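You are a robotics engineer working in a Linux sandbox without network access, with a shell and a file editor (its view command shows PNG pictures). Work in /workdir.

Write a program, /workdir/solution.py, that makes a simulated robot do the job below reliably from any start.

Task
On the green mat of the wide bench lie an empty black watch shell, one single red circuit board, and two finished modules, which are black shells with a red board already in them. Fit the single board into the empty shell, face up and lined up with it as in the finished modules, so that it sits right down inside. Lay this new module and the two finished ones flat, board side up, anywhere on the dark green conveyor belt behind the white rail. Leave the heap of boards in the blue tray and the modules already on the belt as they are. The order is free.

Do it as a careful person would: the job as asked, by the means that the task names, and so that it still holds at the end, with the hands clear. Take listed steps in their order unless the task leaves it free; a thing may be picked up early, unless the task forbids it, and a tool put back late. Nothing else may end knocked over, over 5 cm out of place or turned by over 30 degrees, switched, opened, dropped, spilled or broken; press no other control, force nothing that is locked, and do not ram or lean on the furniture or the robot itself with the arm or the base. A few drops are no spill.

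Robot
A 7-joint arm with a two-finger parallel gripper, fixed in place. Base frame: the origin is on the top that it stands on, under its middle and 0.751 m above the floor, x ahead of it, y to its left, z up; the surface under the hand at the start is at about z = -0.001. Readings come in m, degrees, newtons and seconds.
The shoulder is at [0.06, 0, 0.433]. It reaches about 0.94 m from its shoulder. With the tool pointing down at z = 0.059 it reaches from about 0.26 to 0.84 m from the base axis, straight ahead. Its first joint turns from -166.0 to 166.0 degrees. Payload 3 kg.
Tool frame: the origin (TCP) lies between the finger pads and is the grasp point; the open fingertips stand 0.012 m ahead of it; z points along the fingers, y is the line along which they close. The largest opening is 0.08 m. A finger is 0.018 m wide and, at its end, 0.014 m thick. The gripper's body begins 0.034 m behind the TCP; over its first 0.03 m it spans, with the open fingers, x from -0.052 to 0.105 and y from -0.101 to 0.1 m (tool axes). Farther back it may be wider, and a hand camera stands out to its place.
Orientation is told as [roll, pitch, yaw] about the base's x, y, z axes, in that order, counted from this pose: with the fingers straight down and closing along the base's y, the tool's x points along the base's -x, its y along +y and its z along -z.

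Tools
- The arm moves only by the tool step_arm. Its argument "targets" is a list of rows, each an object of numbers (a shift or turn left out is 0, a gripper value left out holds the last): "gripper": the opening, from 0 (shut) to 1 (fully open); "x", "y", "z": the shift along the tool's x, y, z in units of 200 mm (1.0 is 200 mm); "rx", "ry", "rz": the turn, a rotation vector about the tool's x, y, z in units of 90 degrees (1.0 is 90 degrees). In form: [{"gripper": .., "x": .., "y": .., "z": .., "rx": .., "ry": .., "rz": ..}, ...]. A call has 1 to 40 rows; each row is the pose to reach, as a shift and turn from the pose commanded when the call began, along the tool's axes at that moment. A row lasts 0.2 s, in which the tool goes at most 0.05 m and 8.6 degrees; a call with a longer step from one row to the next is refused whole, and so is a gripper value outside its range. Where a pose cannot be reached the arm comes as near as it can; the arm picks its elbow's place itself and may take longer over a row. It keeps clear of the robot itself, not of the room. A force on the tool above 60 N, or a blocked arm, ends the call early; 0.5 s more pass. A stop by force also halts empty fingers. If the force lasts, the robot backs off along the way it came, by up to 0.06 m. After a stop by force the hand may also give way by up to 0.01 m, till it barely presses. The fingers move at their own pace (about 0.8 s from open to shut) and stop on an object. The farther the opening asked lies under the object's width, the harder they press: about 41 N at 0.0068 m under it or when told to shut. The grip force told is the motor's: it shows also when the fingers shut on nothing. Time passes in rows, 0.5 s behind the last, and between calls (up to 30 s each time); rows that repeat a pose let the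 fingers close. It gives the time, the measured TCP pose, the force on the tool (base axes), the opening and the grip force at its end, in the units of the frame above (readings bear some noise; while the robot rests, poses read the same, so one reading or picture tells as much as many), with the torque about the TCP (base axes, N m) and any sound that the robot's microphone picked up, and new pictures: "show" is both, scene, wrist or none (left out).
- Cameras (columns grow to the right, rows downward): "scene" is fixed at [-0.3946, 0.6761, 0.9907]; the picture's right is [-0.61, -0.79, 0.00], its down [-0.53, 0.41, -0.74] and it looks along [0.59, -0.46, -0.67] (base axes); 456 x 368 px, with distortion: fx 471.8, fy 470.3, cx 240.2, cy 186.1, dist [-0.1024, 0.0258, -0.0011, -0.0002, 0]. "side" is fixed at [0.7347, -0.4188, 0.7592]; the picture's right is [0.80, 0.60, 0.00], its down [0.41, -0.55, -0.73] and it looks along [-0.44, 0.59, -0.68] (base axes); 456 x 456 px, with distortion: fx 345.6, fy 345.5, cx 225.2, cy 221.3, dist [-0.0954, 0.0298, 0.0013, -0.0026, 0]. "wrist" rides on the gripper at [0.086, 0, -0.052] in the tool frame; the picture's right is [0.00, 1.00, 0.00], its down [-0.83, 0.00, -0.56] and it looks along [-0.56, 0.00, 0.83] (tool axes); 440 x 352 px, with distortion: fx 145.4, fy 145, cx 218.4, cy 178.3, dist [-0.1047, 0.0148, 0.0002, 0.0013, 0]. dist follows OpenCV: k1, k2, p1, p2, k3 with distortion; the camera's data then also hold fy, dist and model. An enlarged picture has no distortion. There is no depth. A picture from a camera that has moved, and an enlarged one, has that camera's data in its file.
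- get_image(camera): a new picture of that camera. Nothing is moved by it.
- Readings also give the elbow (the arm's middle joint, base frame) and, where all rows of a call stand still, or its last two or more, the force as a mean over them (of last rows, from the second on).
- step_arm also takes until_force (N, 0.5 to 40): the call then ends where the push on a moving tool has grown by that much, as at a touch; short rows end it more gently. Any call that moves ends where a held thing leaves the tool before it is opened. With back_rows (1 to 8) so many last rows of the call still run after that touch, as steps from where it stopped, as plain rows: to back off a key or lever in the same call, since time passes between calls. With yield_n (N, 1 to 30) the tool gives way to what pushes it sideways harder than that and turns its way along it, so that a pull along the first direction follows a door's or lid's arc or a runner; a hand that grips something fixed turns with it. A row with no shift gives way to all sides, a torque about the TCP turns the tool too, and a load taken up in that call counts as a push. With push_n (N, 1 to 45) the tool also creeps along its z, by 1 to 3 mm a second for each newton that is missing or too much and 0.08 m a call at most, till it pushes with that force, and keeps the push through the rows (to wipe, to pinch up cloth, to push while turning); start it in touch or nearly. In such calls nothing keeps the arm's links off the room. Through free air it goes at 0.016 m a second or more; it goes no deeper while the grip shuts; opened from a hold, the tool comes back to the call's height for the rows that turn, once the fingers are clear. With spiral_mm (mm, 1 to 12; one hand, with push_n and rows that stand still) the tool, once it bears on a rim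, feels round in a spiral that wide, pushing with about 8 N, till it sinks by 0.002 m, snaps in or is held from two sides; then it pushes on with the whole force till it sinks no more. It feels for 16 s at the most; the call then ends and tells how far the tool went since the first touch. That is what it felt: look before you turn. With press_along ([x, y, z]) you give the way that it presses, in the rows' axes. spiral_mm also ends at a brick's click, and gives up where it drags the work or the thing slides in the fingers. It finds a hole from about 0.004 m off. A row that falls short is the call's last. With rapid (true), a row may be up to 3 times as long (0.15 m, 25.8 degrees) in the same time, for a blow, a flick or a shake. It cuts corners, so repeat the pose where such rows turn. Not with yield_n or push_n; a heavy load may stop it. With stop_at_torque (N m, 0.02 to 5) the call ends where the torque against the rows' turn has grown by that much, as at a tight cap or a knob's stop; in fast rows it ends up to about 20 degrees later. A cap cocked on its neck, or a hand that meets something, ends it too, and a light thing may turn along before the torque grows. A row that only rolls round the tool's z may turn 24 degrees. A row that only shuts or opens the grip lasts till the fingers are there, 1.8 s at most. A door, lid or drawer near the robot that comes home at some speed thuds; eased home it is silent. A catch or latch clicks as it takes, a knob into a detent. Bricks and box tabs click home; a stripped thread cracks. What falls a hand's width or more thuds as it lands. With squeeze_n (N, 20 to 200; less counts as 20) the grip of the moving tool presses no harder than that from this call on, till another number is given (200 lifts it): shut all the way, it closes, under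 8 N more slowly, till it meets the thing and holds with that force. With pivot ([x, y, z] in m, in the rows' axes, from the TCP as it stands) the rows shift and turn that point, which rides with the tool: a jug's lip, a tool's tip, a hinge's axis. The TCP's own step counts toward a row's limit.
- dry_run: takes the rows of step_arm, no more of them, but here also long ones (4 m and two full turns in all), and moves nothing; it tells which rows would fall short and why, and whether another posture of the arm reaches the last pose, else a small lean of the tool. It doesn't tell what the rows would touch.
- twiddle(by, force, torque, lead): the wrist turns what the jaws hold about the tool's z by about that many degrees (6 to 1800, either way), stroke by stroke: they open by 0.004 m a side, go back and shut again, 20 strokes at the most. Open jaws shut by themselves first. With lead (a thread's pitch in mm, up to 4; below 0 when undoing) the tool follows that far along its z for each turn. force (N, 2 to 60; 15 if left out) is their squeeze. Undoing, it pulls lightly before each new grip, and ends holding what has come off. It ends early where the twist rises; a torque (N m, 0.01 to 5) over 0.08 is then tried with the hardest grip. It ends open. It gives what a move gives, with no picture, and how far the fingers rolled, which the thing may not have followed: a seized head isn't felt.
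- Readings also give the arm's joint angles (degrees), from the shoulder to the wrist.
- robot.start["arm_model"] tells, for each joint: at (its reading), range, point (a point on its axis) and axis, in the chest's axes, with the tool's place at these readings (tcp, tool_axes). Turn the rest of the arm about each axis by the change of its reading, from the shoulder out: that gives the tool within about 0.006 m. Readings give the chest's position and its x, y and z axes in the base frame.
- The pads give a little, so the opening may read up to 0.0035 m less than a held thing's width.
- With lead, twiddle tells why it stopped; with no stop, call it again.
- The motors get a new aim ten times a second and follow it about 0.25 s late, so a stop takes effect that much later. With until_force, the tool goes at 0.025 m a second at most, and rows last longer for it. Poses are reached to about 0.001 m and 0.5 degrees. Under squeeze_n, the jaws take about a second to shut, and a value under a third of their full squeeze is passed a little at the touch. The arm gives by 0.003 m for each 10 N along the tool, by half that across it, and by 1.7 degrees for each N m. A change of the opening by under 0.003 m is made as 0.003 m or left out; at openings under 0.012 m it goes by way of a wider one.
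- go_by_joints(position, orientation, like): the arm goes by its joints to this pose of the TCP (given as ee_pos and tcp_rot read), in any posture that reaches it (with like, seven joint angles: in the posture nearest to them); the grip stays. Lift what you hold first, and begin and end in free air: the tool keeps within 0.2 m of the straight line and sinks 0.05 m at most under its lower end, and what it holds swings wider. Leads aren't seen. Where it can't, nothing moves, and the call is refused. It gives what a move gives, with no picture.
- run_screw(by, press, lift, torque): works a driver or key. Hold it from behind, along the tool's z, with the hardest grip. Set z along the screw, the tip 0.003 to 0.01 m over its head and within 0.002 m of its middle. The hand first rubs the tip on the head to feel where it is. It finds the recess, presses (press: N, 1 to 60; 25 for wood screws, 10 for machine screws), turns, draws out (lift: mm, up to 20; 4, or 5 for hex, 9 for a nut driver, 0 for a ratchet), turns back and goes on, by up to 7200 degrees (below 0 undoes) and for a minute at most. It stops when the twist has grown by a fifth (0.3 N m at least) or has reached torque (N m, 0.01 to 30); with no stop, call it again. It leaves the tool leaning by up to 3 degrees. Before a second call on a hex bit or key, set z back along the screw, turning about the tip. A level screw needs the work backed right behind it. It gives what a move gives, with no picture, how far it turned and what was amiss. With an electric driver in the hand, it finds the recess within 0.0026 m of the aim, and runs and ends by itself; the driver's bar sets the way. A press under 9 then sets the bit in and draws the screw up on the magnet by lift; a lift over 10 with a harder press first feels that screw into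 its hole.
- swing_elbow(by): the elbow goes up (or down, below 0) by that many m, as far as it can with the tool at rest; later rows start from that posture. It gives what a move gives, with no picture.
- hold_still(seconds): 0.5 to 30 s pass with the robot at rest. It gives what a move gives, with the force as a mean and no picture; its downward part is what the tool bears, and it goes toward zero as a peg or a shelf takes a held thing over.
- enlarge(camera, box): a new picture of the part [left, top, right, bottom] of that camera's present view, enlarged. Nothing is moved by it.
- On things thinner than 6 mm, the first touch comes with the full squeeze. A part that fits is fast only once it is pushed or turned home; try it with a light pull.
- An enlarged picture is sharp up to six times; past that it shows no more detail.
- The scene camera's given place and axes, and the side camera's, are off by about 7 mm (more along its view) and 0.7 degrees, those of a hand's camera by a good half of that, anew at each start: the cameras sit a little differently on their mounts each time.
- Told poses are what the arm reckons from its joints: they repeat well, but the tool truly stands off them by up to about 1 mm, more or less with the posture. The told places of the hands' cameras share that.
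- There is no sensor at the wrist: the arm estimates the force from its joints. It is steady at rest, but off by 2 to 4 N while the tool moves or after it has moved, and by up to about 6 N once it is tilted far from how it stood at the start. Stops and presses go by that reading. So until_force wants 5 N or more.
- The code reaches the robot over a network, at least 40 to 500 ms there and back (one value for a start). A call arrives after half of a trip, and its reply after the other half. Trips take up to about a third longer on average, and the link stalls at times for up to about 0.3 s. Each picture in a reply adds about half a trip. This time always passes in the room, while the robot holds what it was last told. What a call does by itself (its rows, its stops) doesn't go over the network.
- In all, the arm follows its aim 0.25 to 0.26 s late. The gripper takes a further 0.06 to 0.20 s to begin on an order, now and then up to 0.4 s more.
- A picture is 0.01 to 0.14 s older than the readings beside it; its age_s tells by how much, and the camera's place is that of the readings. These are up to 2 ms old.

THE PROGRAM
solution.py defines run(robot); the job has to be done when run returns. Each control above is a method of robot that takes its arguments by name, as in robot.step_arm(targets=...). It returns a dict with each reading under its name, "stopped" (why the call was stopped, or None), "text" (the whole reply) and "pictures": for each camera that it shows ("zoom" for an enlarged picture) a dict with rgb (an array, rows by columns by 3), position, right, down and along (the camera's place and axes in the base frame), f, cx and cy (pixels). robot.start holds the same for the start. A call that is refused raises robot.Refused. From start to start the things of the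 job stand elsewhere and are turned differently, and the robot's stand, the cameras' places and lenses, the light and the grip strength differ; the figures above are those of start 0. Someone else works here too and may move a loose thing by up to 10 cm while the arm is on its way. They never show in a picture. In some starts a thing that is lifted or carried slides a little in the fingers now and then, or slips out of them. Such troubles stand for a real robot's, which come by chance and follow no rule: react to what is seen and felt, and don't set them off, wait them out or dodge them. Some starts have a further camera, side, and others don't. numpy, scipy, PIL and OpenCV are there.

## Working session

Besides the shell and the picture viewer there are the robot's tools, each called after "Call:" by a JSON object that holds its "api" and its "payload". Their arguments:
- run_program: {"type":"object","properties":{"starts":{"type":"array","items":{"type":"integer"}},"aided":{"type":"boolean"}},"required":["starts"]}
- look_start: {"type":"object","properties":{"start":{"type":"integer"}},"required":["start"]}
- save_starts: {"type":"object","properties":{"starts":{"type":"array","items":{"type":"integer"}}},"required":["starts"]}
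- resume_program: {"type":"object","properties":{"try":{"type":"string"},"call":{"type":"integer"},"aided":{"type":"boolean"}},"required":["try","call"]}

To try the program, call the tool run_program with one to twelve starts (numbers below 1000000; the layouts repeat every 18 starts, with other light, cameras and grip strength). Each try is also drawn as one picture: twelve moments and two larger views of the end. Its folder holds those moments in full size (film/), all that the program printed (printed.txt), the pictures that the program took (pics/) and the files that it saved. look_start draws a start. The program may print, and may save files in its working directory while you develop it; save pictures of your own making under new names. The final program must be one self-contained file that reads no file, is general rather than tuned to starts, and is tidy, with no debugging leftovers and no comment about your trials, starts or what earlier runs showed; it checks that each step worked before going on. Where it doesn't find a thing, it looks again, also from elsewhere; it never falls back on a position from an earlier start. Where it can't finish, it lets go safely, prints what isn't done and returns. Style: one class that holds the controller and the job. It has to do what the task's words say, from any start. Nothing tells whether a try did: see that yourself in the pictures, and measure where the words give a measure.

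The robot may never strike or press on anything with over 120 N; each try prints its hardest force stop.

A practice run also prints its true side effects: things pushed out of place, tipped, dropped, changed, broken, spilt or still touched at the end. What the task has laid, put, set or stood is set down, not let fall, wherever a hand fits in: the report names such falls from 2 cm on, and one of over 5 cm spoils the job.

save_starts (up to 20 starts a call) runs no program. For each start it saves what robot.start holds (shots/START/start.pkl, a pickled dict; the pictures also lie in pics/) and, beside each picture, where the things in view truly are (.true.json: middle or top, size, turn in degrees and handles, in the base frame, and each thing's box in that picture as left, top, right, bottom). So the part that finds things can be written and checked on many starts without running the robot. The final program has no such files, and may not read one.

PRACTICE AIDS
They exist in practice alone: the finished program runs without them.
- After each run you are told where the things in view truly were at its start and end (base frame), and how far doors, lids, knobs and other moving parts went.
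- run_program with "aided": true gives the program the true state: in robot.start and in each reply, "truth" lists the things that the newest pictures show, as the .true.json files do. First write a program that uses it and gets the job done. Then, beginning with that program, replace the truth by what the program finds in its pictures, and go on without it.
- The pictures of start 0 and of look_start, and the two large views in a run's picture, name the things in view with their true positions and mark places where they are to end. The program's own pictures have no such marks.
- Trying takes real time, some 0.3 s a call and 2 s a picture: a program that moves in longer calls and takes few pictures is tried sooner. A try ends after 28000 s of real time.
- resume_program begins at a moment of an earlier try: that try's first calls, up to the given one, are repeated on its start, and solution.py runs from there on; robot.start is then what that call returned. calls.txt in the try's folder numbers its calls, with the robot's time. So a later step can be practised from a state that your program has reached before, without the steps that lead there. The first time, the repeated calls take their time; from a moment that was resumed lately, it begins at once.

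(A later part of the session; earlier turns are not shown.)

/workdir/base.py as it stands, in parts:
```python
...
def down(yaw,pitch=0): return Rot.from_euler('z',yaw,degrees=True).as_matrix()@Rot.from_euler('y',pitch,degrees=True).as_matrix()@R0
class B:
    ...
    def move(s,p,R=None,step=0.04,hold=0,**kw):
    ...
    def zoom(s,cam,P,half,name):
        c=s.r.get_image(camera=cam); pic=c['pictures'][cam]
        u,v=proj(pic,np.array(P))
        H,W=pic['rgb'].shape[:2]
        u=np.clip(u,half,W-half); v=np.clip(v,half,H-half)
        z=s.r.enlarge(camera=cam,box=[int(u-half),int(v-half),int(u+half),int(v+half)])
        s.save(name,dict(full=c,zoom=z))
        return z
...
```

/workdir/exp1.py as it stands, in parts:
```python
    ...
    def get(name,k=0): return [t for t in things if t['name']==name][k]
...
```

```bash
cd /workdir; cat > bench.py <<'E'
import pickle,json,sys,os,numpy as np
def truth(s):
    out=[];seen=set()
    for c in ['scene','wrist','side']:
        f=f'shots/{s}/pics/000_{c}.true.json'
        if not os.path.exists(f): continue
        for th in json.load(open(f))['things']:
            p=th.get('centre',th.get('top')); k=(th['name'],tuple(p))
            if k not in seen: seen.add(k); out.append(th)
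    return out
def frame(T):
    b=[t for t in T if 'conveyor' in t['name']][0]
    a=np.radians(b['yaw']); c=np.array(b['centre'][:2]); M=np.array([[np.cos(a),np.sin(a)],[-np.sin(a),np.cos(a)]])
    return c,M,b['yaw'],b['foot_top_z'][1]
if __name__=='__main__':
  for s in sorted(map(int,os.listdir('shots'))):
    d=pickle.load(open(f'shots/{s}/start.pkl','rb')); T=truth(s); c,M,yaw,z=frame(T)
    f=lambda p:np.round(M@(np.array(p[:2])-c),3)
    txt=f"{s:3d} z{z:.3f} yaw{yaw:5.0f} base{f([0,0])} tcp{f(d['ee_pos'])} {d['ee_pos'][2]:.2f} {len(d['pictures'])}"
    for nm in ['black watch shell','wet-glued watch module','cured watch module']:
        for t in T:
            if t['name']==nm: txt+=f" {nm[:3]}{f(t['centre'])}{(t['yaw']-yaw+180)%360-180:.0f} t{t['tilt']} {t['size'][0]}"
    w=d['pictures']['wrist']; txt+=f" f{w['f']} {w['rgb'].shape[:2]}"
    print(txt)
E
python3 bench.py
```

```text
  0 z-0.005 yaw  -50 base[-0.158 -0.811] tcp[ 0.002 -0.353] 0.22 3 bla[-0.104 -0.28 ]137 t0 0.039 wet[-0.103 -0.41 ]-14 t0 0.039 cur[ 0.091 -0.624]12 t0 0.039 f145.4 (352, 440)
  1 z-0.012 yaw  -47 base[-0.128 -0.828] tcp[-0.117 -0.399] 0.29 3 bla[-0.042 -0.29 ]141 t0 0.039 wet[-0.103 -0.41 ]-14 t0 0.039 cur[ 0.089 -0.624]12 t0 0.039 f145.4 (352, 440)
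  2 z-0.006 yaw -136 base[ 0.409 -0.783] tcp[ 0.252 -0.324] 0.31 3 bla[-0.118 -0.281]26 t0 0.039 wet[-0.102 -0.41 ]-14 t0 0.039 cur[ 0.092 -0.624]12 t0 0.039 f145.4 (352, 440)
  3 z-0.013 yaw -140 base[ 0.378 -0.804] tcp[ 0.31  -0.323] 0.30 3 bla[-0.098 -0.273]-166 t0 0.039 wet[-0.104 -0.41 ]-14 t0 0.039 cur[ 0.089 -0.625]12 t0 0.039 f145.4 (352, 440)
  4 z-0.005 yaw  -39 base[-0.14  -0.819] tcp[-0.206 -0.287] 0.31 3 bla[-0.098 -0.293]104 t0 0.039 wet[-0.099 -0.411]-14 t0 0.039 cur[ 0.095 -0.624]12 t0 0.039 f145.4 (352, 440)
  5 z-0.006 yaw -136 base[ 0.405 -0.785] tcp[-0.014 -0.541] 0.26 3 bla[-0.111 -0.236]-164 t0 0.039 wet[-0.105 -0.41 ]-14 t0 0.039 cur[ 0.087 -0.624]12 t0 0.039 f145.4 (352, 440)
  6 z-0.005 yaw  -88 base[ 0.387 -0.811] tcp[ 0.086 -0.514] 0.24 3 bla[-0.109 -0.269]36 t0 0.039 wet[-0.104 -0.409]-14 t0 0.039 cur[ 0.088 -0.624]12 t0 0.039 f145.4 (352, 440)
  7 z-0.009 yaw  -91 base[ 0.361 -0.811] tcp[-0.069 -0.594] 0.30 3 bla[-0.107 -0.292]122 t0 0.039 wet[-0.101 -0.41 ]-14 t0 0.039 cur[ 0.093 -0.623]12 t0 0.039 f145.4 (352, 440)
  8 z-0.013 yaw  -46 base[-0.149 -0.815] tcp[-0.151 -0.387] 0.30 3 bla[-0.071 -0.281]-77 t0 0.039 wet[-0.105 -0.41 ]-14 t0 0.039 cur[ 0.087 -0.626]12 t0 0.039 f145.4 (352, 440)
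  9 z-0.011 yaw  179 base[ 0.379 -0.779] tcp[-0.152 -0.611] 0.24 3 bla[-0.099 -0.275]-16 t0 0.039 wet[-0.106 -0.409]-14 t0 0.039 cur[ 0.086 -0.626]12 t0 0.039 f145.4 (352, 440)
 10 z-0.007 yaw  -91 base[ 0.396 -0.795] tcp[ 0.09  -0.419] 0.24 3 bla[-0.04 -0.27]-14 t0 0.039 wet[-0.102 -0.41 ]-14 t0 0.039 cur[ 0.092 -0.624]12 t0 0.039 f145.4 (352, 440)
 11 z-0.008 yaw -131 base[ 0.366 -0.824] tcp[ 0.306 -0.298] 0.27 3 bla[-0.13  -0.274]-134 t0 0.039 wet[-0.106 -0.41 ]-14 t0 0.039 cur[ 0.086 -0.625]12 t0 0.039 f145.4 (352, 440)
 12 z-0.008 yaw  -83 base[-0.384 -0.788] tcp[-0.07  -0.499] 0.32 3 bla[-0.078 -0.282]146 t0 0.039 wet[-0.107 -0.409]-14 t0 0.039 cur[ 0.084 -0.625]12 t0 0.039 f145.4 (352, 440)
 13 z-0.010 yaw -132 base[ 0.374 -0.789] tcp[-0.054 -0.54 ] 0.27 3 bla[-0.077 -0.29 ]-91 t0 0.039 wet[-0.102 -0.41 ]-14 t0 0.039 cur[ 0.093 -0.624]12 t0 0.039 f145.4 (352, 440)
 14 z-0.007 yaw -135 base[ 0.406 -0.805] tcp[ 0.033 -0.493] 0.28 3 bla[-0.107 -0.276]-123 t0 0.039 wet[-0.104 -0.409]-14 t0 0.039 cur[ 0.089 -0.625]12 t0 0.039 f145.4 (352, 440)
 15 z-0.009 yaw  -91 base[ 0.382 -0.795] tcp[ 0.104 -0.384] 0.23 3 bla[-0.061 -0.277]-65 t0 0.039 wet[-0.103 -0.41 ]-14 t0 0.039 cur[ 0.091 -0.625]12 t0 0.039 f145.4 (352, 440)
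 16 z-0.012 yaw  -40 base[-0.171 -0.809] tcp[-0.161 -0.332] 0.25 3 bla[-0.046 -0.278]2 t0 0.039 wet[-0.105 -0.41 ]-14 t0 0.039 cur[ 0.087 -0.624]12 t0 0.039 f145.4 (352, 440)
 17 z-0.007 yaw  -93 base[ 0.345 -0.828] tcp[-0.078 -0.591] 0.23 3 bla[-0.102 -0.276]94 t0 0.039 wet[-0.107 -0.409]-14 t0 0.039 cur[ 0.085 -0.625]12 t0 0.039 f145.4 (352, 440)
 18 z-0.005 yaw  -50 base[-0.158 -0.811] tcp[ 0.01  -0.298] 0.28 3 bla[-0.104 -0.28 ]137 t0 0.039 wet[-0.103 -0.41 ]-14 t0 0.039 cur[ 0.091 -0.624]12 t0 0.039 f145.4 (352, 440)
 19 z-0.012 yaw  -47 base[-0.128 -0.828] tcp[ 0.372 -0.38 ] 0.23 3 bla[-0.042 -0.29 ]141 t0 0.039 wet[-0.103 -0.41 ]-14 t0 0.039 cur[ 0.089 -0.624]12 t0 0.039 f145.4 (352, 440)
 20 z-0.006 yaw -136 base[ 0.409 -0.783] tcp[ 0.282 -0.315] 0.22 3 bla[-0.118 -0.281]26 t0 0.039 wet[-0.102 -0.41 ]-14 t0 0.039 cur[ 0.092 -0.624]12 t0 0.039 f145.4 (352, 440)
 21 z-0.013 yaw -140 base[ 0.378 -0.804] tcp[ 0.208 -0.35 ] 0.25 3 bla[-0.098 -0.273]-166 t0 0.039 wet[-0.104 -0.41 ]-14 t0 0.039 cur[ 0.089 -0.625]12 t0 0.039 f145.4 (352, 440)
 22 z-0.005 yaw  -39 base[-0.14  -0.819] tcp[-0.192 -0.304] 0.32 3 bla[-0.098 -0.293]104 t0 0.039 wet[-0.099 -0.411]-14 t0 0.039 cur[ 0.095 -0.624]12 t0 0.039 f145.4 (352, 440)
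 23 z-0.006 yaw -136 base[ 0.405 -0.785] tcp[ 0.19 -0.36] 0.27 3 bla[-0.11  -0.235]-164 t0 0.039 wet[-0.106 -0.409]-14 t0 0.039 cur[ 0.087 -0.624]12 t0 0.039 f145.4 (352, 440)
 24 z-0.005 yaw  -88 base[ 0.387 -0.811] tcp[ 0.296 -0.334] 0.23 3 bla[-0.109 -0.269]36 t0 0.039 wet[-0.104 -0.409]-14 t0 0.039 cur[ 0.088 -0.624]12 t0 0.039 f145.4 (352, 440)
 25 z-0.009 yaw  -91 base[ 0.36  -0.812] tcp[ 0.297 -0.331] 0.27 3 bla[-0.107 -0.292]122 t0 0.039 wet[-0.102 -0.411]-14 t0 0.039 cur[ 0.092 -0.624]12 t0 0.039 f145.4 (352, 440)
 26 z-0.013 yaw  -46 base[-0.149 -0.815] tcp[ 0.067 -0.381] 0.23 3 bla[-0.071 -0.281]-77 t0 0.039 wet[-0.105 -0.41 ]-14 t0 0.039 cur[ 0.087 -0.626]12 t0 0.039 f145.4 (352, 440)
 27 z-0.011 yaw  179 base[ 0.379 -0.779] tcp[ 0.018 -0.394] 0.31 3 bla[-0.099 -0.275]-16 t0 0.039 wet[-0.106 -0.409]-14 t0 0.039 cur[ 0.086 -0.626]12 t0 0.039 f145.4 (352, 440)
 28 z-0.007 yaw  -91 base[ 0.396 -0.795] tcp[ 0.285 -0.298] 0.23 3 bla[-0.04 -0.27]-14 t0 0.039 wet[-0.102 -0.41 ]-14 t0 0.039 cur[ 0.092 -0.624]12 t0 0.039 f145.4 (352, 440)
 29 z-0.008 yaw -131 base[ 0.366 -0.824] tcp[-0.147 -0.599] 0.29 3 bla[-0.13  -0.273]-134 t0 0.039 wet[-0.105 -0.409]-14 t0 0.039 cur[ 0.086 -0.625]12 t0 0.039 f145.4 (352, 440)
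 30 z-0.008 yaw  -83 base[-0.384 -0.788] tcp[-0.432 -0.231] 0.24 3 bla[-0.078 -0.282]146 t0 0.039 wet[-0.107 -0.409]-14 t0 0.039 cur[ 0.084 -0.625]12 t0 0.039 f145.4 (352, 440)
 31 z-0.010 yaw -132 base[ 0.374 -0.789] tcp[-0.054 -0.525] 0.21 3 bla[-0.077 -0.29 ]-91 t0 0.039 wet[-0.102 -0.41 ]-14 t0 0.039 cur[ 0.093 -0.624]12 t0 0.039 f145.4 (352, 440)
 32 z-0.007 yaw -135 base[ 0.405 -0.805] tcp[-0.083 -0.702] 0.26 3 bla[-0.107 -0.277]-123 t0 0.039 wet[-0.105 -0.41 ]-14 t0 0.039 cur[ 0.088 -0.626]12 t0 0.039 f145.4 (352, 440)
 33 z-0.009 yaw  -91 base[ 0.381 -0.795] tcp[-0.135 -0.6  ] 0.25 3 bla[-0.062 -0.277]-65 t0 0.039 wet[-0.104 -0.41 ]-14 t0 0.039 cur[ 0.09  -0.625]12 t0 0.039 f145.4 (352, 440)
 34 z-0.012 yaw  -40 base[-0.171 -0.809] tcp[ 0.23  -0.493] 0.25 3 bla[-0.046 -0.278]2 t0 0.039 wet[-0.105 -0.41 ]-14 t0 0.039 cur[ 0.087 -0.624]12 t0 0.039 f145.4 (352, 440)
 35 z-0.007 yaw  -93 base[ 0.345 -0.828] tcp[ 0.429 -0.274] 0.25 3 bla[-0.102 -0.276]94 t0 0.039 wet[-0.107 -0.409]-14 t0 0.039 cur[ 0.085 -0.625]12 t0 0.039 f145.4 (352, 440)
 36 z-0.005 yaw  -50 base[-0.158 -0.811] tcp[-0.106 -0.329] 0.24 3 bla[-0.104 -0.28 ]137 t0 0.039 wet[-0.103 -0.41 ]-14 t0 0.039 cur[ 0.091 -0.624]12 t0 0.039 f145.4 (352, 440)
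 37 z-0.012 yaw  -47 base[-0.128 -0.828] tcp[-0.174 -0.345] 0.28 3 bla[-0.042 -0.29 ]141 t0 0.039 wet[-0.103 -0.41 ]-14 t0 0.039 cur[ 0.089 -0.624]12 t0 0.039 f145.4 (352, 440)
```

```bash
cd /workdir; cat > geo.py <<'E'
import pickle,numpy as np,cv2
from bench import *
def project(pic,P):
    P=np.asarray(P,float); d=P-pic['position']; zc=d@pic['along']; x=d@pic['right']/zc; y=d@pic['down']/zc
    k1,k2,p1,p2,k3=pic.get('dist',[0]*5); r2=x*x+y*y; k=1+k1*r2+k2*r2*r2+k3*r2**3
    xd=x*k+2*p1*x*y+p2*(r2+2*x*x); yd=y*k+p1*(r2+2*y*y)+2*p2*x*y
    u=pic['f']*xd+pic['cx']; v=pic.get('fy',pic['f'])*yd+pic['cy']
    bad=(zc<=0.005)|(r2>6)
    return np.where(bad,-1e4,u),np.where(bad,-1e4,v)
def ray(pic,u,v):
    K=np.array([[pic['f'],0,pic['cx']],[0,pic.get('fy',pic['f']),pic['cy']],[0,0,1]])
    x,y=cv2.undistortPointsIter(np.array([[[u,v]]],float),K,np.array(pic.get('dist',[0]*5),float),None,None,(3,100,1e-9))[0,0]
    d=x*pic['right']+y*pic['down']+pic['along']; return d/np.linalg.norm(d)
def benchpic(s,cam):
    d=pickle.load(open(f'shots/{s}/start.pkl','rb')); c,M,yaw,z=frame(truth(s)); p=dict(d['pictures'][cam])
    R=np.eye(3); R[:2,:2]=M
    p['position']=R@(p['position']-np.array([c[0],c[1],z+0.004]))
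    for k in ['right','down','along']: p[k]=R@p[k]
    return p
def tri(obs):
    A=np.zeros((3,3));b=np.zeros(3);L=[]
    for pic,u,v in obs:
        d=ray(pic,u,v); Q=np.eye(3)-np.outer(d,d); A+=Q; b+=Q@pic['position']; L.append((Q,pic['position']))
    P=np.linalg.solve(A,b); return P,[np.linalg.norm(Q@(P-o)) for Q,o in L]
def ortho(pic,x0,x1,y0,y1,z,res):
    X,Y=np.meshgrid(np.arange(x0,x1,res),np.arange(y1,y0,-res))
    u,v=project(pic,np.stack([X,Y,np.full_like(X,z)],-1))
    return cv2.remap(pic['rgb'],u.astype(np.float32),v.astype(np.float32),cv2.INTER_LINEAR)
E
python3 -c "
from geo import *
ims=[]
for s,cam in [(0,'side'),(1,'side'),(2,'side'),(8,'side')]:
    p=benchpic(s,cam); im=cv2.resize(p['rgb'][:,:,::-1],None,fx=1.75,fy=1.75,interpolation=cv2.INTER_CUBIC)
    for k in range(0,456,50):
        cv2.putText(im,str(k),(int(k*1.75),12),0,0.4,(0,255,255),1); cv2.putText(im,str(k),(0,int(k*1.75)),0,0.4,(0,255,255),1)
        for j in range(0,456,50): cv2.circle(im,(int(k*1.75),int(j*1.75)),1,(0,255,255),-1)
    ims.append(im)
cv2.imwrite('v/a.png',np.vstack([np.hstack(ims[:2]),np.hstack(ims[2:])]))
"
```

```text
(no output)
```

View /workdir/v/a.png

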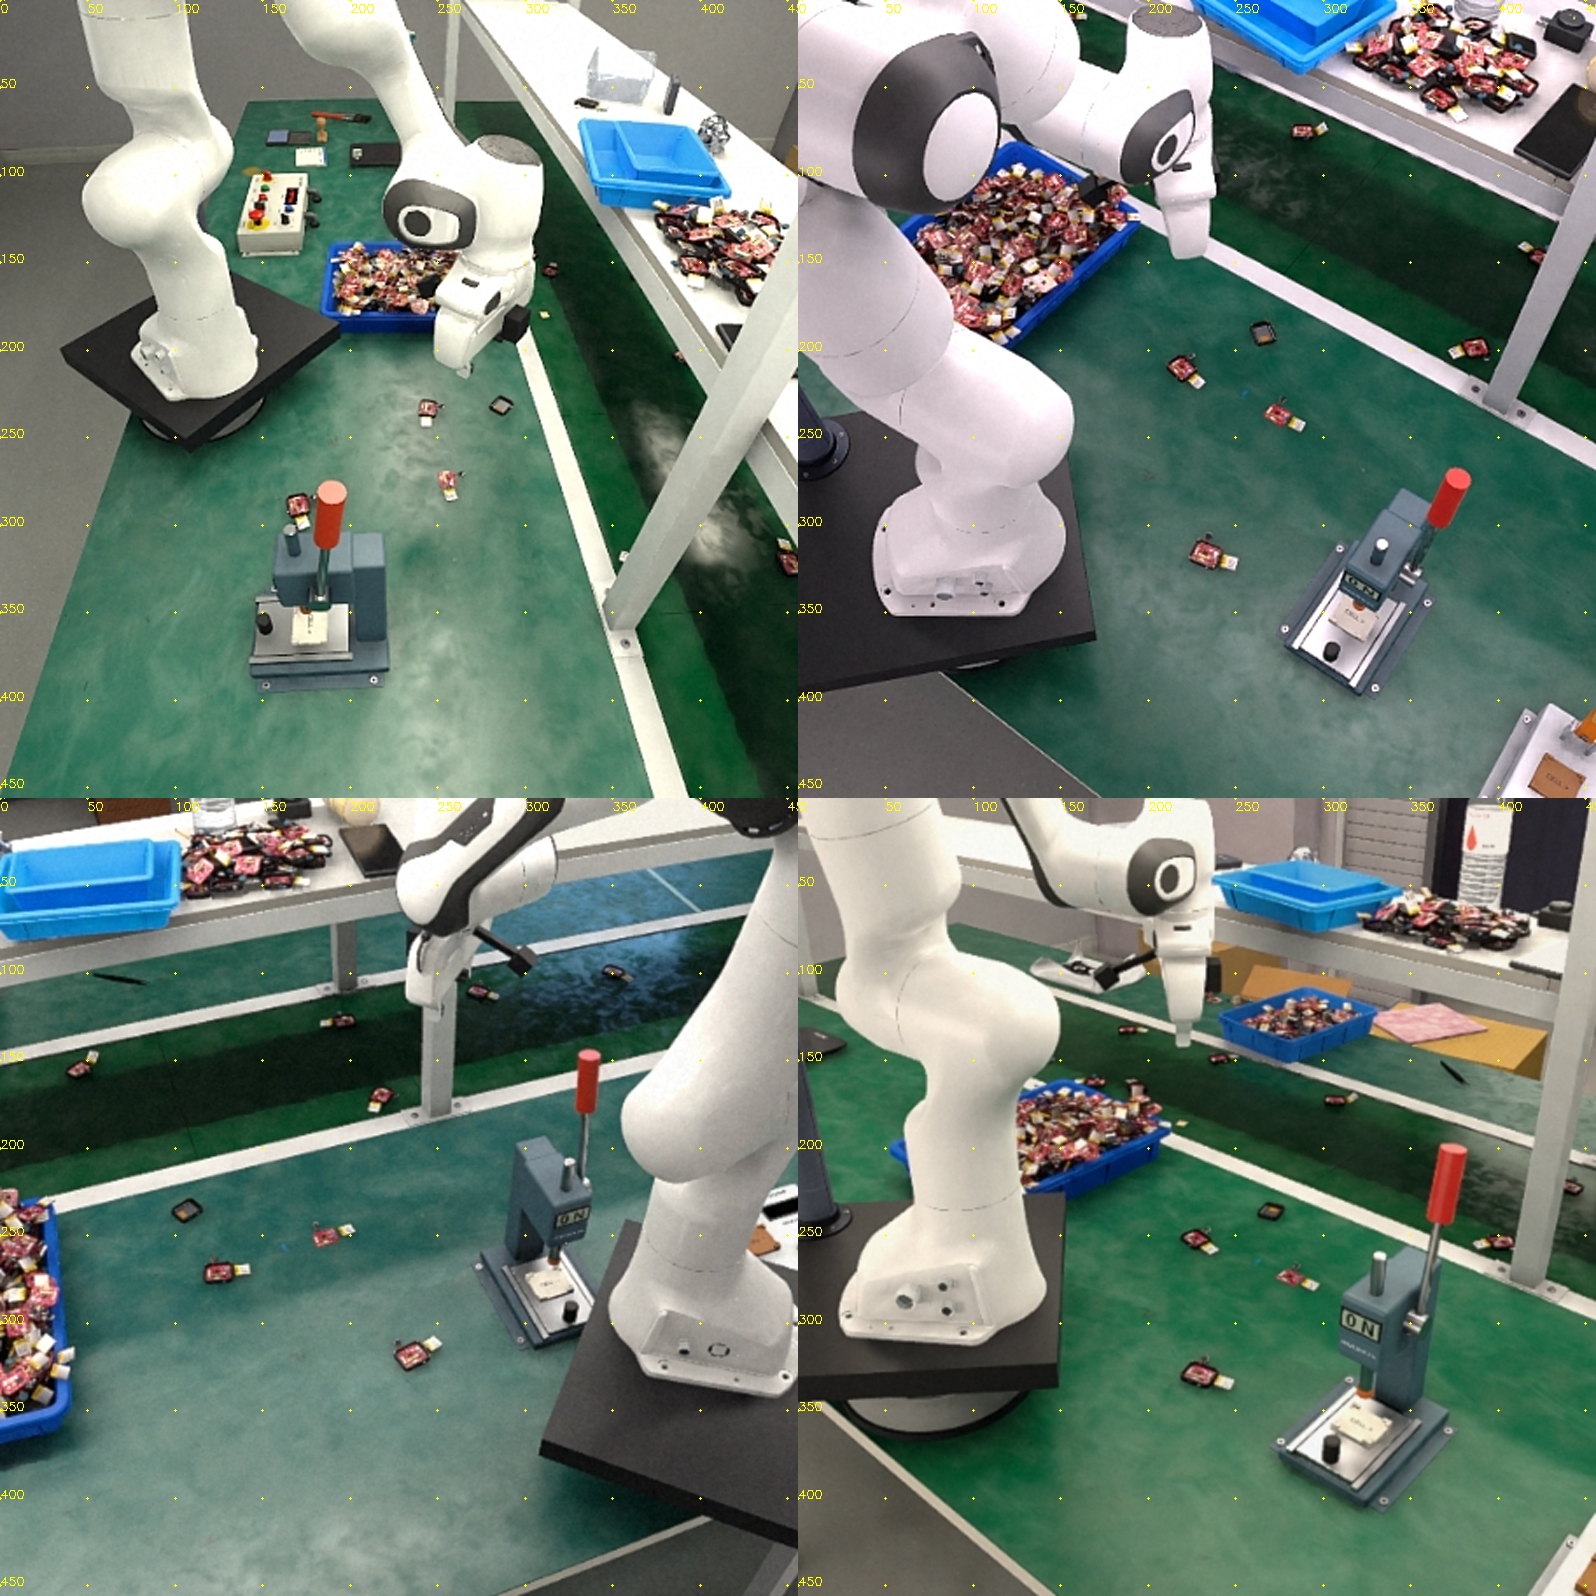

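```bash
cd /workdir; python3 -c "
from geo import *
np.set_printoptions(precision=3,suppress=True)
P=[benchpic(s,'side') for s in [0,1,2,8]]
off=[(0,0),(798,0),(0,798),(798,798)]
def o(i,x,y): return (P[i],(x-off[i][0]+.5)/1.75-.5,(y-off[i][1]+.5)/1.75-.5)
def T(n,*a):
    p,r=tri([o(*k) for k in a]); print(n,p,np.array(r))
T('lever top',(0,332,492),(1,1458,478),(2,590,1055),(3,1452,1150))
T('ram top',(0,291,531),(1,1381,544),(2,570,1162),(3,1380,1256))
T('post screw far',(0,626,643),(1,1521,413),(2,457,1107),(3,1551,1289))
T('post screw near',(1,1476,388),(2,415,1115),(3,1502,1269))
T('press screw A',(0,266,685),(1,1375,688),(3,1384,1500))
T('press screw B',(0,374,680),(1,1428,603),(3,1448,1431))
T('press screw C',(1,1285,629),(2,521,1341),(3,1281,1438))
T('press screw D',(1,1340,548),(2,479,1267),(3,1350,1385))
T('belt mod',(1,1476,347),(2,380,1100),(3,1501,1241))
T('belt mod2',(1,1302,131),(2,80,1070),(3,1218,1058))
T('tray corner',(1,1138,222),(3,1170,1130))
# lines along u : solve for (v,z) with rays projected in the vz plane
def L(n,*a):
    A=[];b=[]
    for k in a:
        pic,u,v=o(*k); d=ray(pic,u,v)[1:]; nrm=np.array([-d[1],d[0]])/np.linalg.norm(d); A.append(nrm); b.append(nrm@pic['position'][1:])
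    x=np.linalg.lstsq(np.array(A),np.array(b),rcond=None); print(n,x[0],np.array(A)@x[0]-b)
L('shelf top edge',(0,600,195),(0,700,330),(1,1400,115),(2,300,897),(3,1450,955))
L('beam bottom',(0,600,232),(0,680,355),(1,1400,147),(2,100,968),(2,300,924),(3,1450,985))
L('rail near',(0,570,520),(0,620,700),(1,1300,315),(2,200,1178),(3,1400,1241))
L('rail far',(0,596,520),(0,655,700),(1,1300,293),(2,200,1160),(3,1400,1222))
"

```

```text
lever top [ 0.328 -0.55   0.355] [0.002 0.008 0.004 0.011]
ram top [ 0.293 -0.598  0.249] [0.002 0.007 0.004 0.009]
post screw far [ 0.333 -0.2    0.014] [0.005 0.01  0.003 0.01 ]
post screw near [ 0.264 -0.191  0.007] [0.006 0.005 0.011]
press screw A [ 0.357 -0.653  0.015] [0.005 0.01  0.008]
press screw B [ 0.357 -0.523  0.013] [0.006 0.011 0.008]
press screw C [ 0.231 -0.649  0.013] [0.006 0.003 0.009]
press screw D [ 0.232 -0.514  0.002] [0.006 0.007 0.012]
belt mod [ 0.23  -0.121 -0.   ] [0.008 0.002 0.01 ]
belt mod2 [-0.19  -0.135  0.186] [0.098 0.018 0.085]
tray corner [-0.302 -0.239  0.04 ] [0.006 0.006]
shelf top edge [-0.19   0.407] [ 0.004 -0.    -0.002 -0.006  0.004]
beam bottom [-0.197  0.372] [ 0.002  0.    -0.     0.001 -0.007  0.004]
rail near [-0.226  0.009] [-0.001  0.005 -0.003 -0.009  0.009]
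rail far [-0.186  0.009] [-0.     0.002  0.    -0.008  0.007]
```

```bash
cd /workdir; python3 -c "
from geo import *
ims=[]
for s,cam in [(0,'wrist'),(2,'wrist'),(4,'wrist'),(19,'wrist'),(2,'side'),(3,'scene')]:
    p=benchpic(s,cam); im=ortho(p,-0.6,0.6,-0.8,0.25,0,0.002)[:,:,::-1].copy()
    for x in np.arange(-0.6,0.61,0.1):
        for y in np.arange(-0.8,0.25,0.1): cv2.circle(im,(int((x+.6)/.002),int((.25-y)/.002)),2,(0,255,255),-1)
    ims.append(im)
cv2.imwrite('v/a.png',np.vstack([np.hstack(ims[:3]),np.hstack(ims[3:])]))
"
```

```text
(no output)
```

View /workdir/v/a.png

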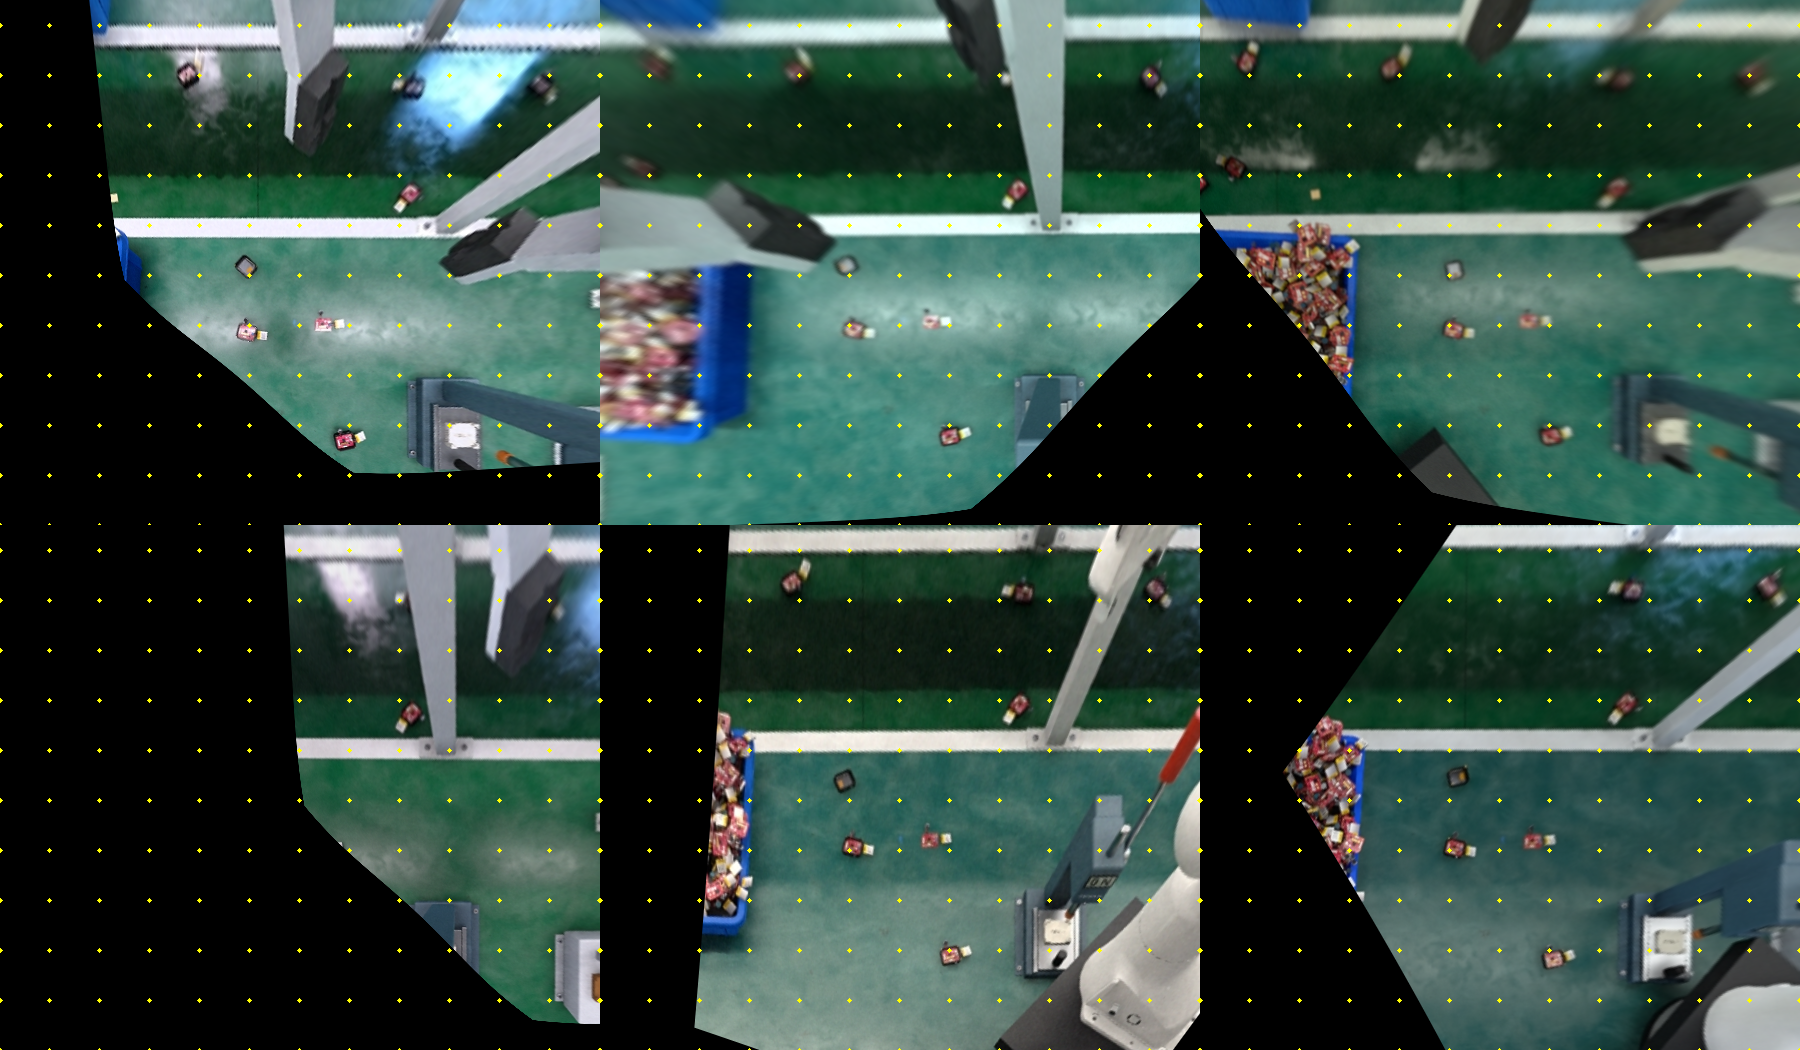

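```bash
cd /workdir; cat > exp2.py <<'E'
def run(robot):
    b=B(robot)
    things=robot.start['truth']
    def get(name,k=0): return [t for t in things if t['name']==name][k]
    for nm,key,yaws in [('wet-glued red circuit board','board',[-90,-50,-5,40,85,130,175]),('wet-glued watch module','mod',[175,116,70,26,-20,-64]),('black watch shell','shell',[-50,-3,42,87,132,177])]:
        t=get(nm); c=np.array(t['centre'])
        if key=='mod': c=c+np.array([0.004,-0.008,0])
        for j,yaw in enumerate(yaws):
            R=down(yaw)
            p=c-R@np.array([0.03,0,0]); p[2]=0.035
            b.move([b.p[0],b.p[1],0.05],b.R)
            b.move([p[0],p[1],0.05],R)
            b.move(p,R,hold=2)
            z=b.zoom('wrist',c,45 if key!='shell' else 36,f'{key}{j}')
            if j in (1,3):
                p=c-R@np.array([-0.07,0,0]); p[2]=0.03
                b.move(p,R,hold=2)
                z=b.zoom('wrist',c,30,f'{key}far{j}')
E
cat base.py exp2.py > solution.py
```

```text
(no output)
```

Call:
{"api": "run_program", "payload": {"starts": [0], "aided": true}}

```text
start 0: the program ran to its end; ended at 92 s after 113 calls; force stops 0; side effects: none; picture: runs/004_start0/film.png
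truly, at the start (base frame, m): wet-glued red circuit board middle [0.467, 0.102, 0.003], turned -50.0 degrees; work shell top [0.442, 0.3, 0.003], turned 87.0 degrees; black watch shell middle [0.442, 0.3, 0.004], turned 87.0 degrees; green conveyor belt middle [0.723, 0.4, -0.04], turned -50.0 degrees; wet-glued watch module middle [0.343, 0.215, 0.004], turned -64.0 degrees; cured watch module middle [0.303, -0.071, 0.004], turned -38.0 degrees; wet-glued red circuit board middle [0.355, 0.206, 0.006], turned -64.0 degrees; black watch module middle [0.629, 0.294, 0.409], turned -57.0 degrees; fitted red circuit board middle [0.642, 0.288, 0.41], turned -57.0 degrees; fitted red circuit board middle [0.666, 0.226, 0.407], turned -62.0 degrees; black watch module middle [0.613, 0.328, 0.406], turned 31.0 degrees; black watch module middle [0.666, 0.242, 0.406], turned -62.0 degrees; red circuit board middle [0.61, 0.338, 0.428], turned 153.0 degrees; fitted red circuit board middle [0.619, 0.34, 0.416], turned 31.0 degrees; black watch module middle [0.656, 0.314, 0.413], turned -55.0 degrees; red circuit board middle [0.644, 0.288, 0.433], turned 100.0 degrees
truly, at the end (base frame, m): wet-glued red circuit board middle [0.467, 0.102, 0.003], turned -50.0 degrees; work shell top [0.442, 0.3, 0.003], turned 87.0 degrees; black watch shell middle [0.442, 0.3, 0.004], turned 87.0 degrees; green conveyor belt middle [0.723, 0.4, -0.04], turned -50.0 degrees; wet-glued watch module middle [0.343, 0.215, 0.004], turned -64.0 degrees; cured watch module middle [0.303, -0.071, 0.004], turned -38.0 degrees; wet-glued red circuit board middle [0.355, 0.206, 0.006], turned -64.0 degrees; heaped red circuit board middle [0.315, 0.471, 0.068], turned -10.0 degrees; heaped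 red circuit board middle [0.301, 0.469, 0.052], turned -44.0 degrees; heaped red circuit board middle [0.24, 0.422, 0.07], turned -107.0 degrees; heaped red circuit board middle [0.211, 0.41, 0.066], turned 49.0 degrees; heaped red circuit board middle [0.205, 0.397, 0.074], turned 53.0 degrees; heaped red circuit board middle [0.269, 0.47, 0.079], turned -87.0 degrees; heaped red circuit board middle [0.27, 0.483, 0.063], turned -123.0 degrees; heaped red circuit board middle [0.234, 0.444, 0.091], turned 82.0 degrees; heaped red circuit board middle [0.257, 0.457, 0.075], turned 59.0 degrees
truly, parts that move: slide table of the press slides from 0 (shut) to 75 (open) mm: 0 at the start, 0 to 0 on the way, 0 at the end; ram of the press slides from 0 (shut) to 41 (open) mm: 0 at the start, 0 to 0 on the way, 0 at the end; press lever turns from 0 (shut) to 88 (open) degrees: -0 at the start, -0 to -0 on the way, -0 at the end
13 0.277  0.05  ] -> [0.4604, 0.2771, 0.0505] [-0.1, -0.1, -50.1] [-0.7, 0.2, -0.1] 0.0799 None [29.1, 39.3, 3.1, 132.4, -14.1, 8.7, 95.6]
move [0.472  0.2984 0.05  ] -> [0.4717, 0.2987, 0.0501] [-0.1, -0.1, -2.9] [-1.0, -0.7, 0.1] 0.0799 None [20.4, 41.9, 10.7, 126.9, -32.2, 13.6, 62.7]
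move [0.472  0.2984 0.035 ] -> [0.4718, 0.2981, 0.0347] [0.0, -0.1, -3.2] [0.0, 0.5, 1.3] 0.0799 None [21.5, 44.3, 9.3, 125.7, -32.6, 12.2, 63.3]
move [0.3721 0.3037 0.03  ] -> [0.372, 0.3036, 0.0304] [0.0, -0.1, -3.2] [-0.6, 0.5, 0.9] 0.0799 None [36.4, 40.6, 1.2, 138.1, -34.3, 1.5, 74.8]
move [0.3721 0.3037 0.05  ] -> [0.3717, 0.3038, 0.05] [0.0, -0.1, -3.2] [0.0, -0.3, -1.3] 0.0799 None [34.6, 37.0, 3.1, 140.1, -33.7, 3.5, 73.9]
move [0.4643 0.3201 0.05  ] -> [0.4645, 0.3193, 0.0503] [0.0, 0.4, 42.3] [-2.2, 0.1, -0.6] 0.0799 None [13.5, 44.4, 18.6, 124.0, -44.8, 18.6, 28.1]
move [0.4643 0.3201 0.035 ] -> [0.4643, 0.32, 0.0352] [0.0, 0.2, 42.1] [-1.8, -0.2, 1.2] 0.0799 None [15.1, 46.6, 16.9, 122.7, -45.7, 17.2, 29.3]
move [0.4643 0.3201 0.05  ] -> [0.4642, 0.3203, 0.0505] [0.0, 0.2, 42.1] [-1.9, -0.8, -0.9] 0.0799 None [13.9, 44.3, 18.3, 124.1, -44.6, 18.3, 28.4]
move [0.4436 0.33   0.05  ] -> [0.4435, 0.3302, 0.0503] [0.1, 0.1, 87.1] [-1.0, 0.0, 0.4] 0.0799 None [8.8, 45.9, 24.4, 124.6, -55.5, 21.1, -7.1]
move [0.4436 0.33   0.035 ] -> [0.4431, 0.3298, 0.0349] [0.1, 0.1, 86.9] [-0.9, 0.0, 1.9] 0.0799 None [10.4, 48.0, 22.6, 123.2, -56.8, 20.0, -5.8]
move [0.4383 0.2301 0.03  ] -> [0.4385, 0.2302, 0.0303] [0.1, 0.0, 86.9] [-1.5, -0.4, -1.5] 0.0799 None [4.4, 43.9, 15.8, 132.3, -65.5, 12.0, -6.0]
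move [0.4383 0.2301 0.05  ] -> [0.4384, 0.2298, 0.0506] [0.0, 0.1, 86.9] [-0.3, -0.3, -1.7] 0.0799 None [2.0, 40.5, 18.5, 134.8, -62.7, 13.5, -8.6]
move [0.4219 0.3223 0.05  ] -> [0.4217, 0.3227, 0.05] [0.1, 0.1, 132.1] [-1.1, -0.7, -0.8] 0.0799 None [3.7, 46.6, 28.9, 127.2, -65.1, 23.0, -44.4]
move [0.4219 0.3223 0.035 ] -> [0.4213, 0.3223, 0.0347] [0.0, 0.1, 131.9] [-1.1, -1.2, 0.8] 0.0799 None [5.2, 48.7, 27.0, 125.7, -67.0, 21.9, -42.7]
move [0.4219 0.3223 0.05  ] -> [0.4219, 0.3221, 0.0498] [0.0, 0.1, 131.9] [-1.1, 0.6, -1.1] 0.0799 None [3.8, 46.5, 28.7, 127.3, -65.1, 22.7, -44.2]
move [0.412  0.3016 0.05  ] -> [0.412, 0.3016, 0.05] [-0.2, 0.1, 176.9] [-1.2, 0.6, 0.2] 0.0799 None [-3.2, 47.4, 32.7, 130.0, -73.3, 24.3, -84.9]
move [0.412  0.3016 0.035 ] -> [0.4119, 0.3019, 0.0351] [-0.2, 0.1, 176.9] [-1.2, 0.3, 0.9] 0.0799 None [-1.7, 49.5, 30.9, 128.3, -75.4, 23.6, -83.4]
```

```bash
cd /workdir; cat > mont.py <<'E'
import pickle,numpy as np,cv2,sys
def mont(ims,cols,out='v/a.png',scale=1):
    ims=[cv2.resize(i,None,fx=scale,fy=scale,interpolation=cv2.INTER_CUBIC) if scale!=1 else i for i in ims]
    h=max(i.shape[0] for i in ims);w=max(i.shape[1] for i in ims)
    ims=[np.pad(i,((0,h-i.shape[0]),(0,w-i.shape[1]),(0,0))) for i in ims]
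    while len(ims)%cols: ims.append(np.zeros_like(ims[0]))
    cv2.imwrite(out,np.vstack([np.hstack(ims[r:r+cols]) for r in range(0,len(ims),cols)])[:,:,::-1])
def Z(run,n): return pickle.load(open(f'runs/{run}/{n}.pkl','rb'))['zoom']['pictures']['zoom']
E
python3 -c "
from mont import *
mont([Z('004_start0',n)['rgb'] for n in ['board%d'%i for i in range(7)]+['boardfar1','boardfar3']],3,'v/a.png',1.2)
mont([Z('004_start0',n)['rgb'] for n in ['mod%d'%i for i in range(6)]+['modfar1','modfar3','shellfar1']],3,'v/b.png',1.2)
mont([Z('004_start0',n)['rgb'] for n in ['shell%d'%i for i in range(6)]],3,'v/c.png',1.2)
"
```

```text
(no output)
```

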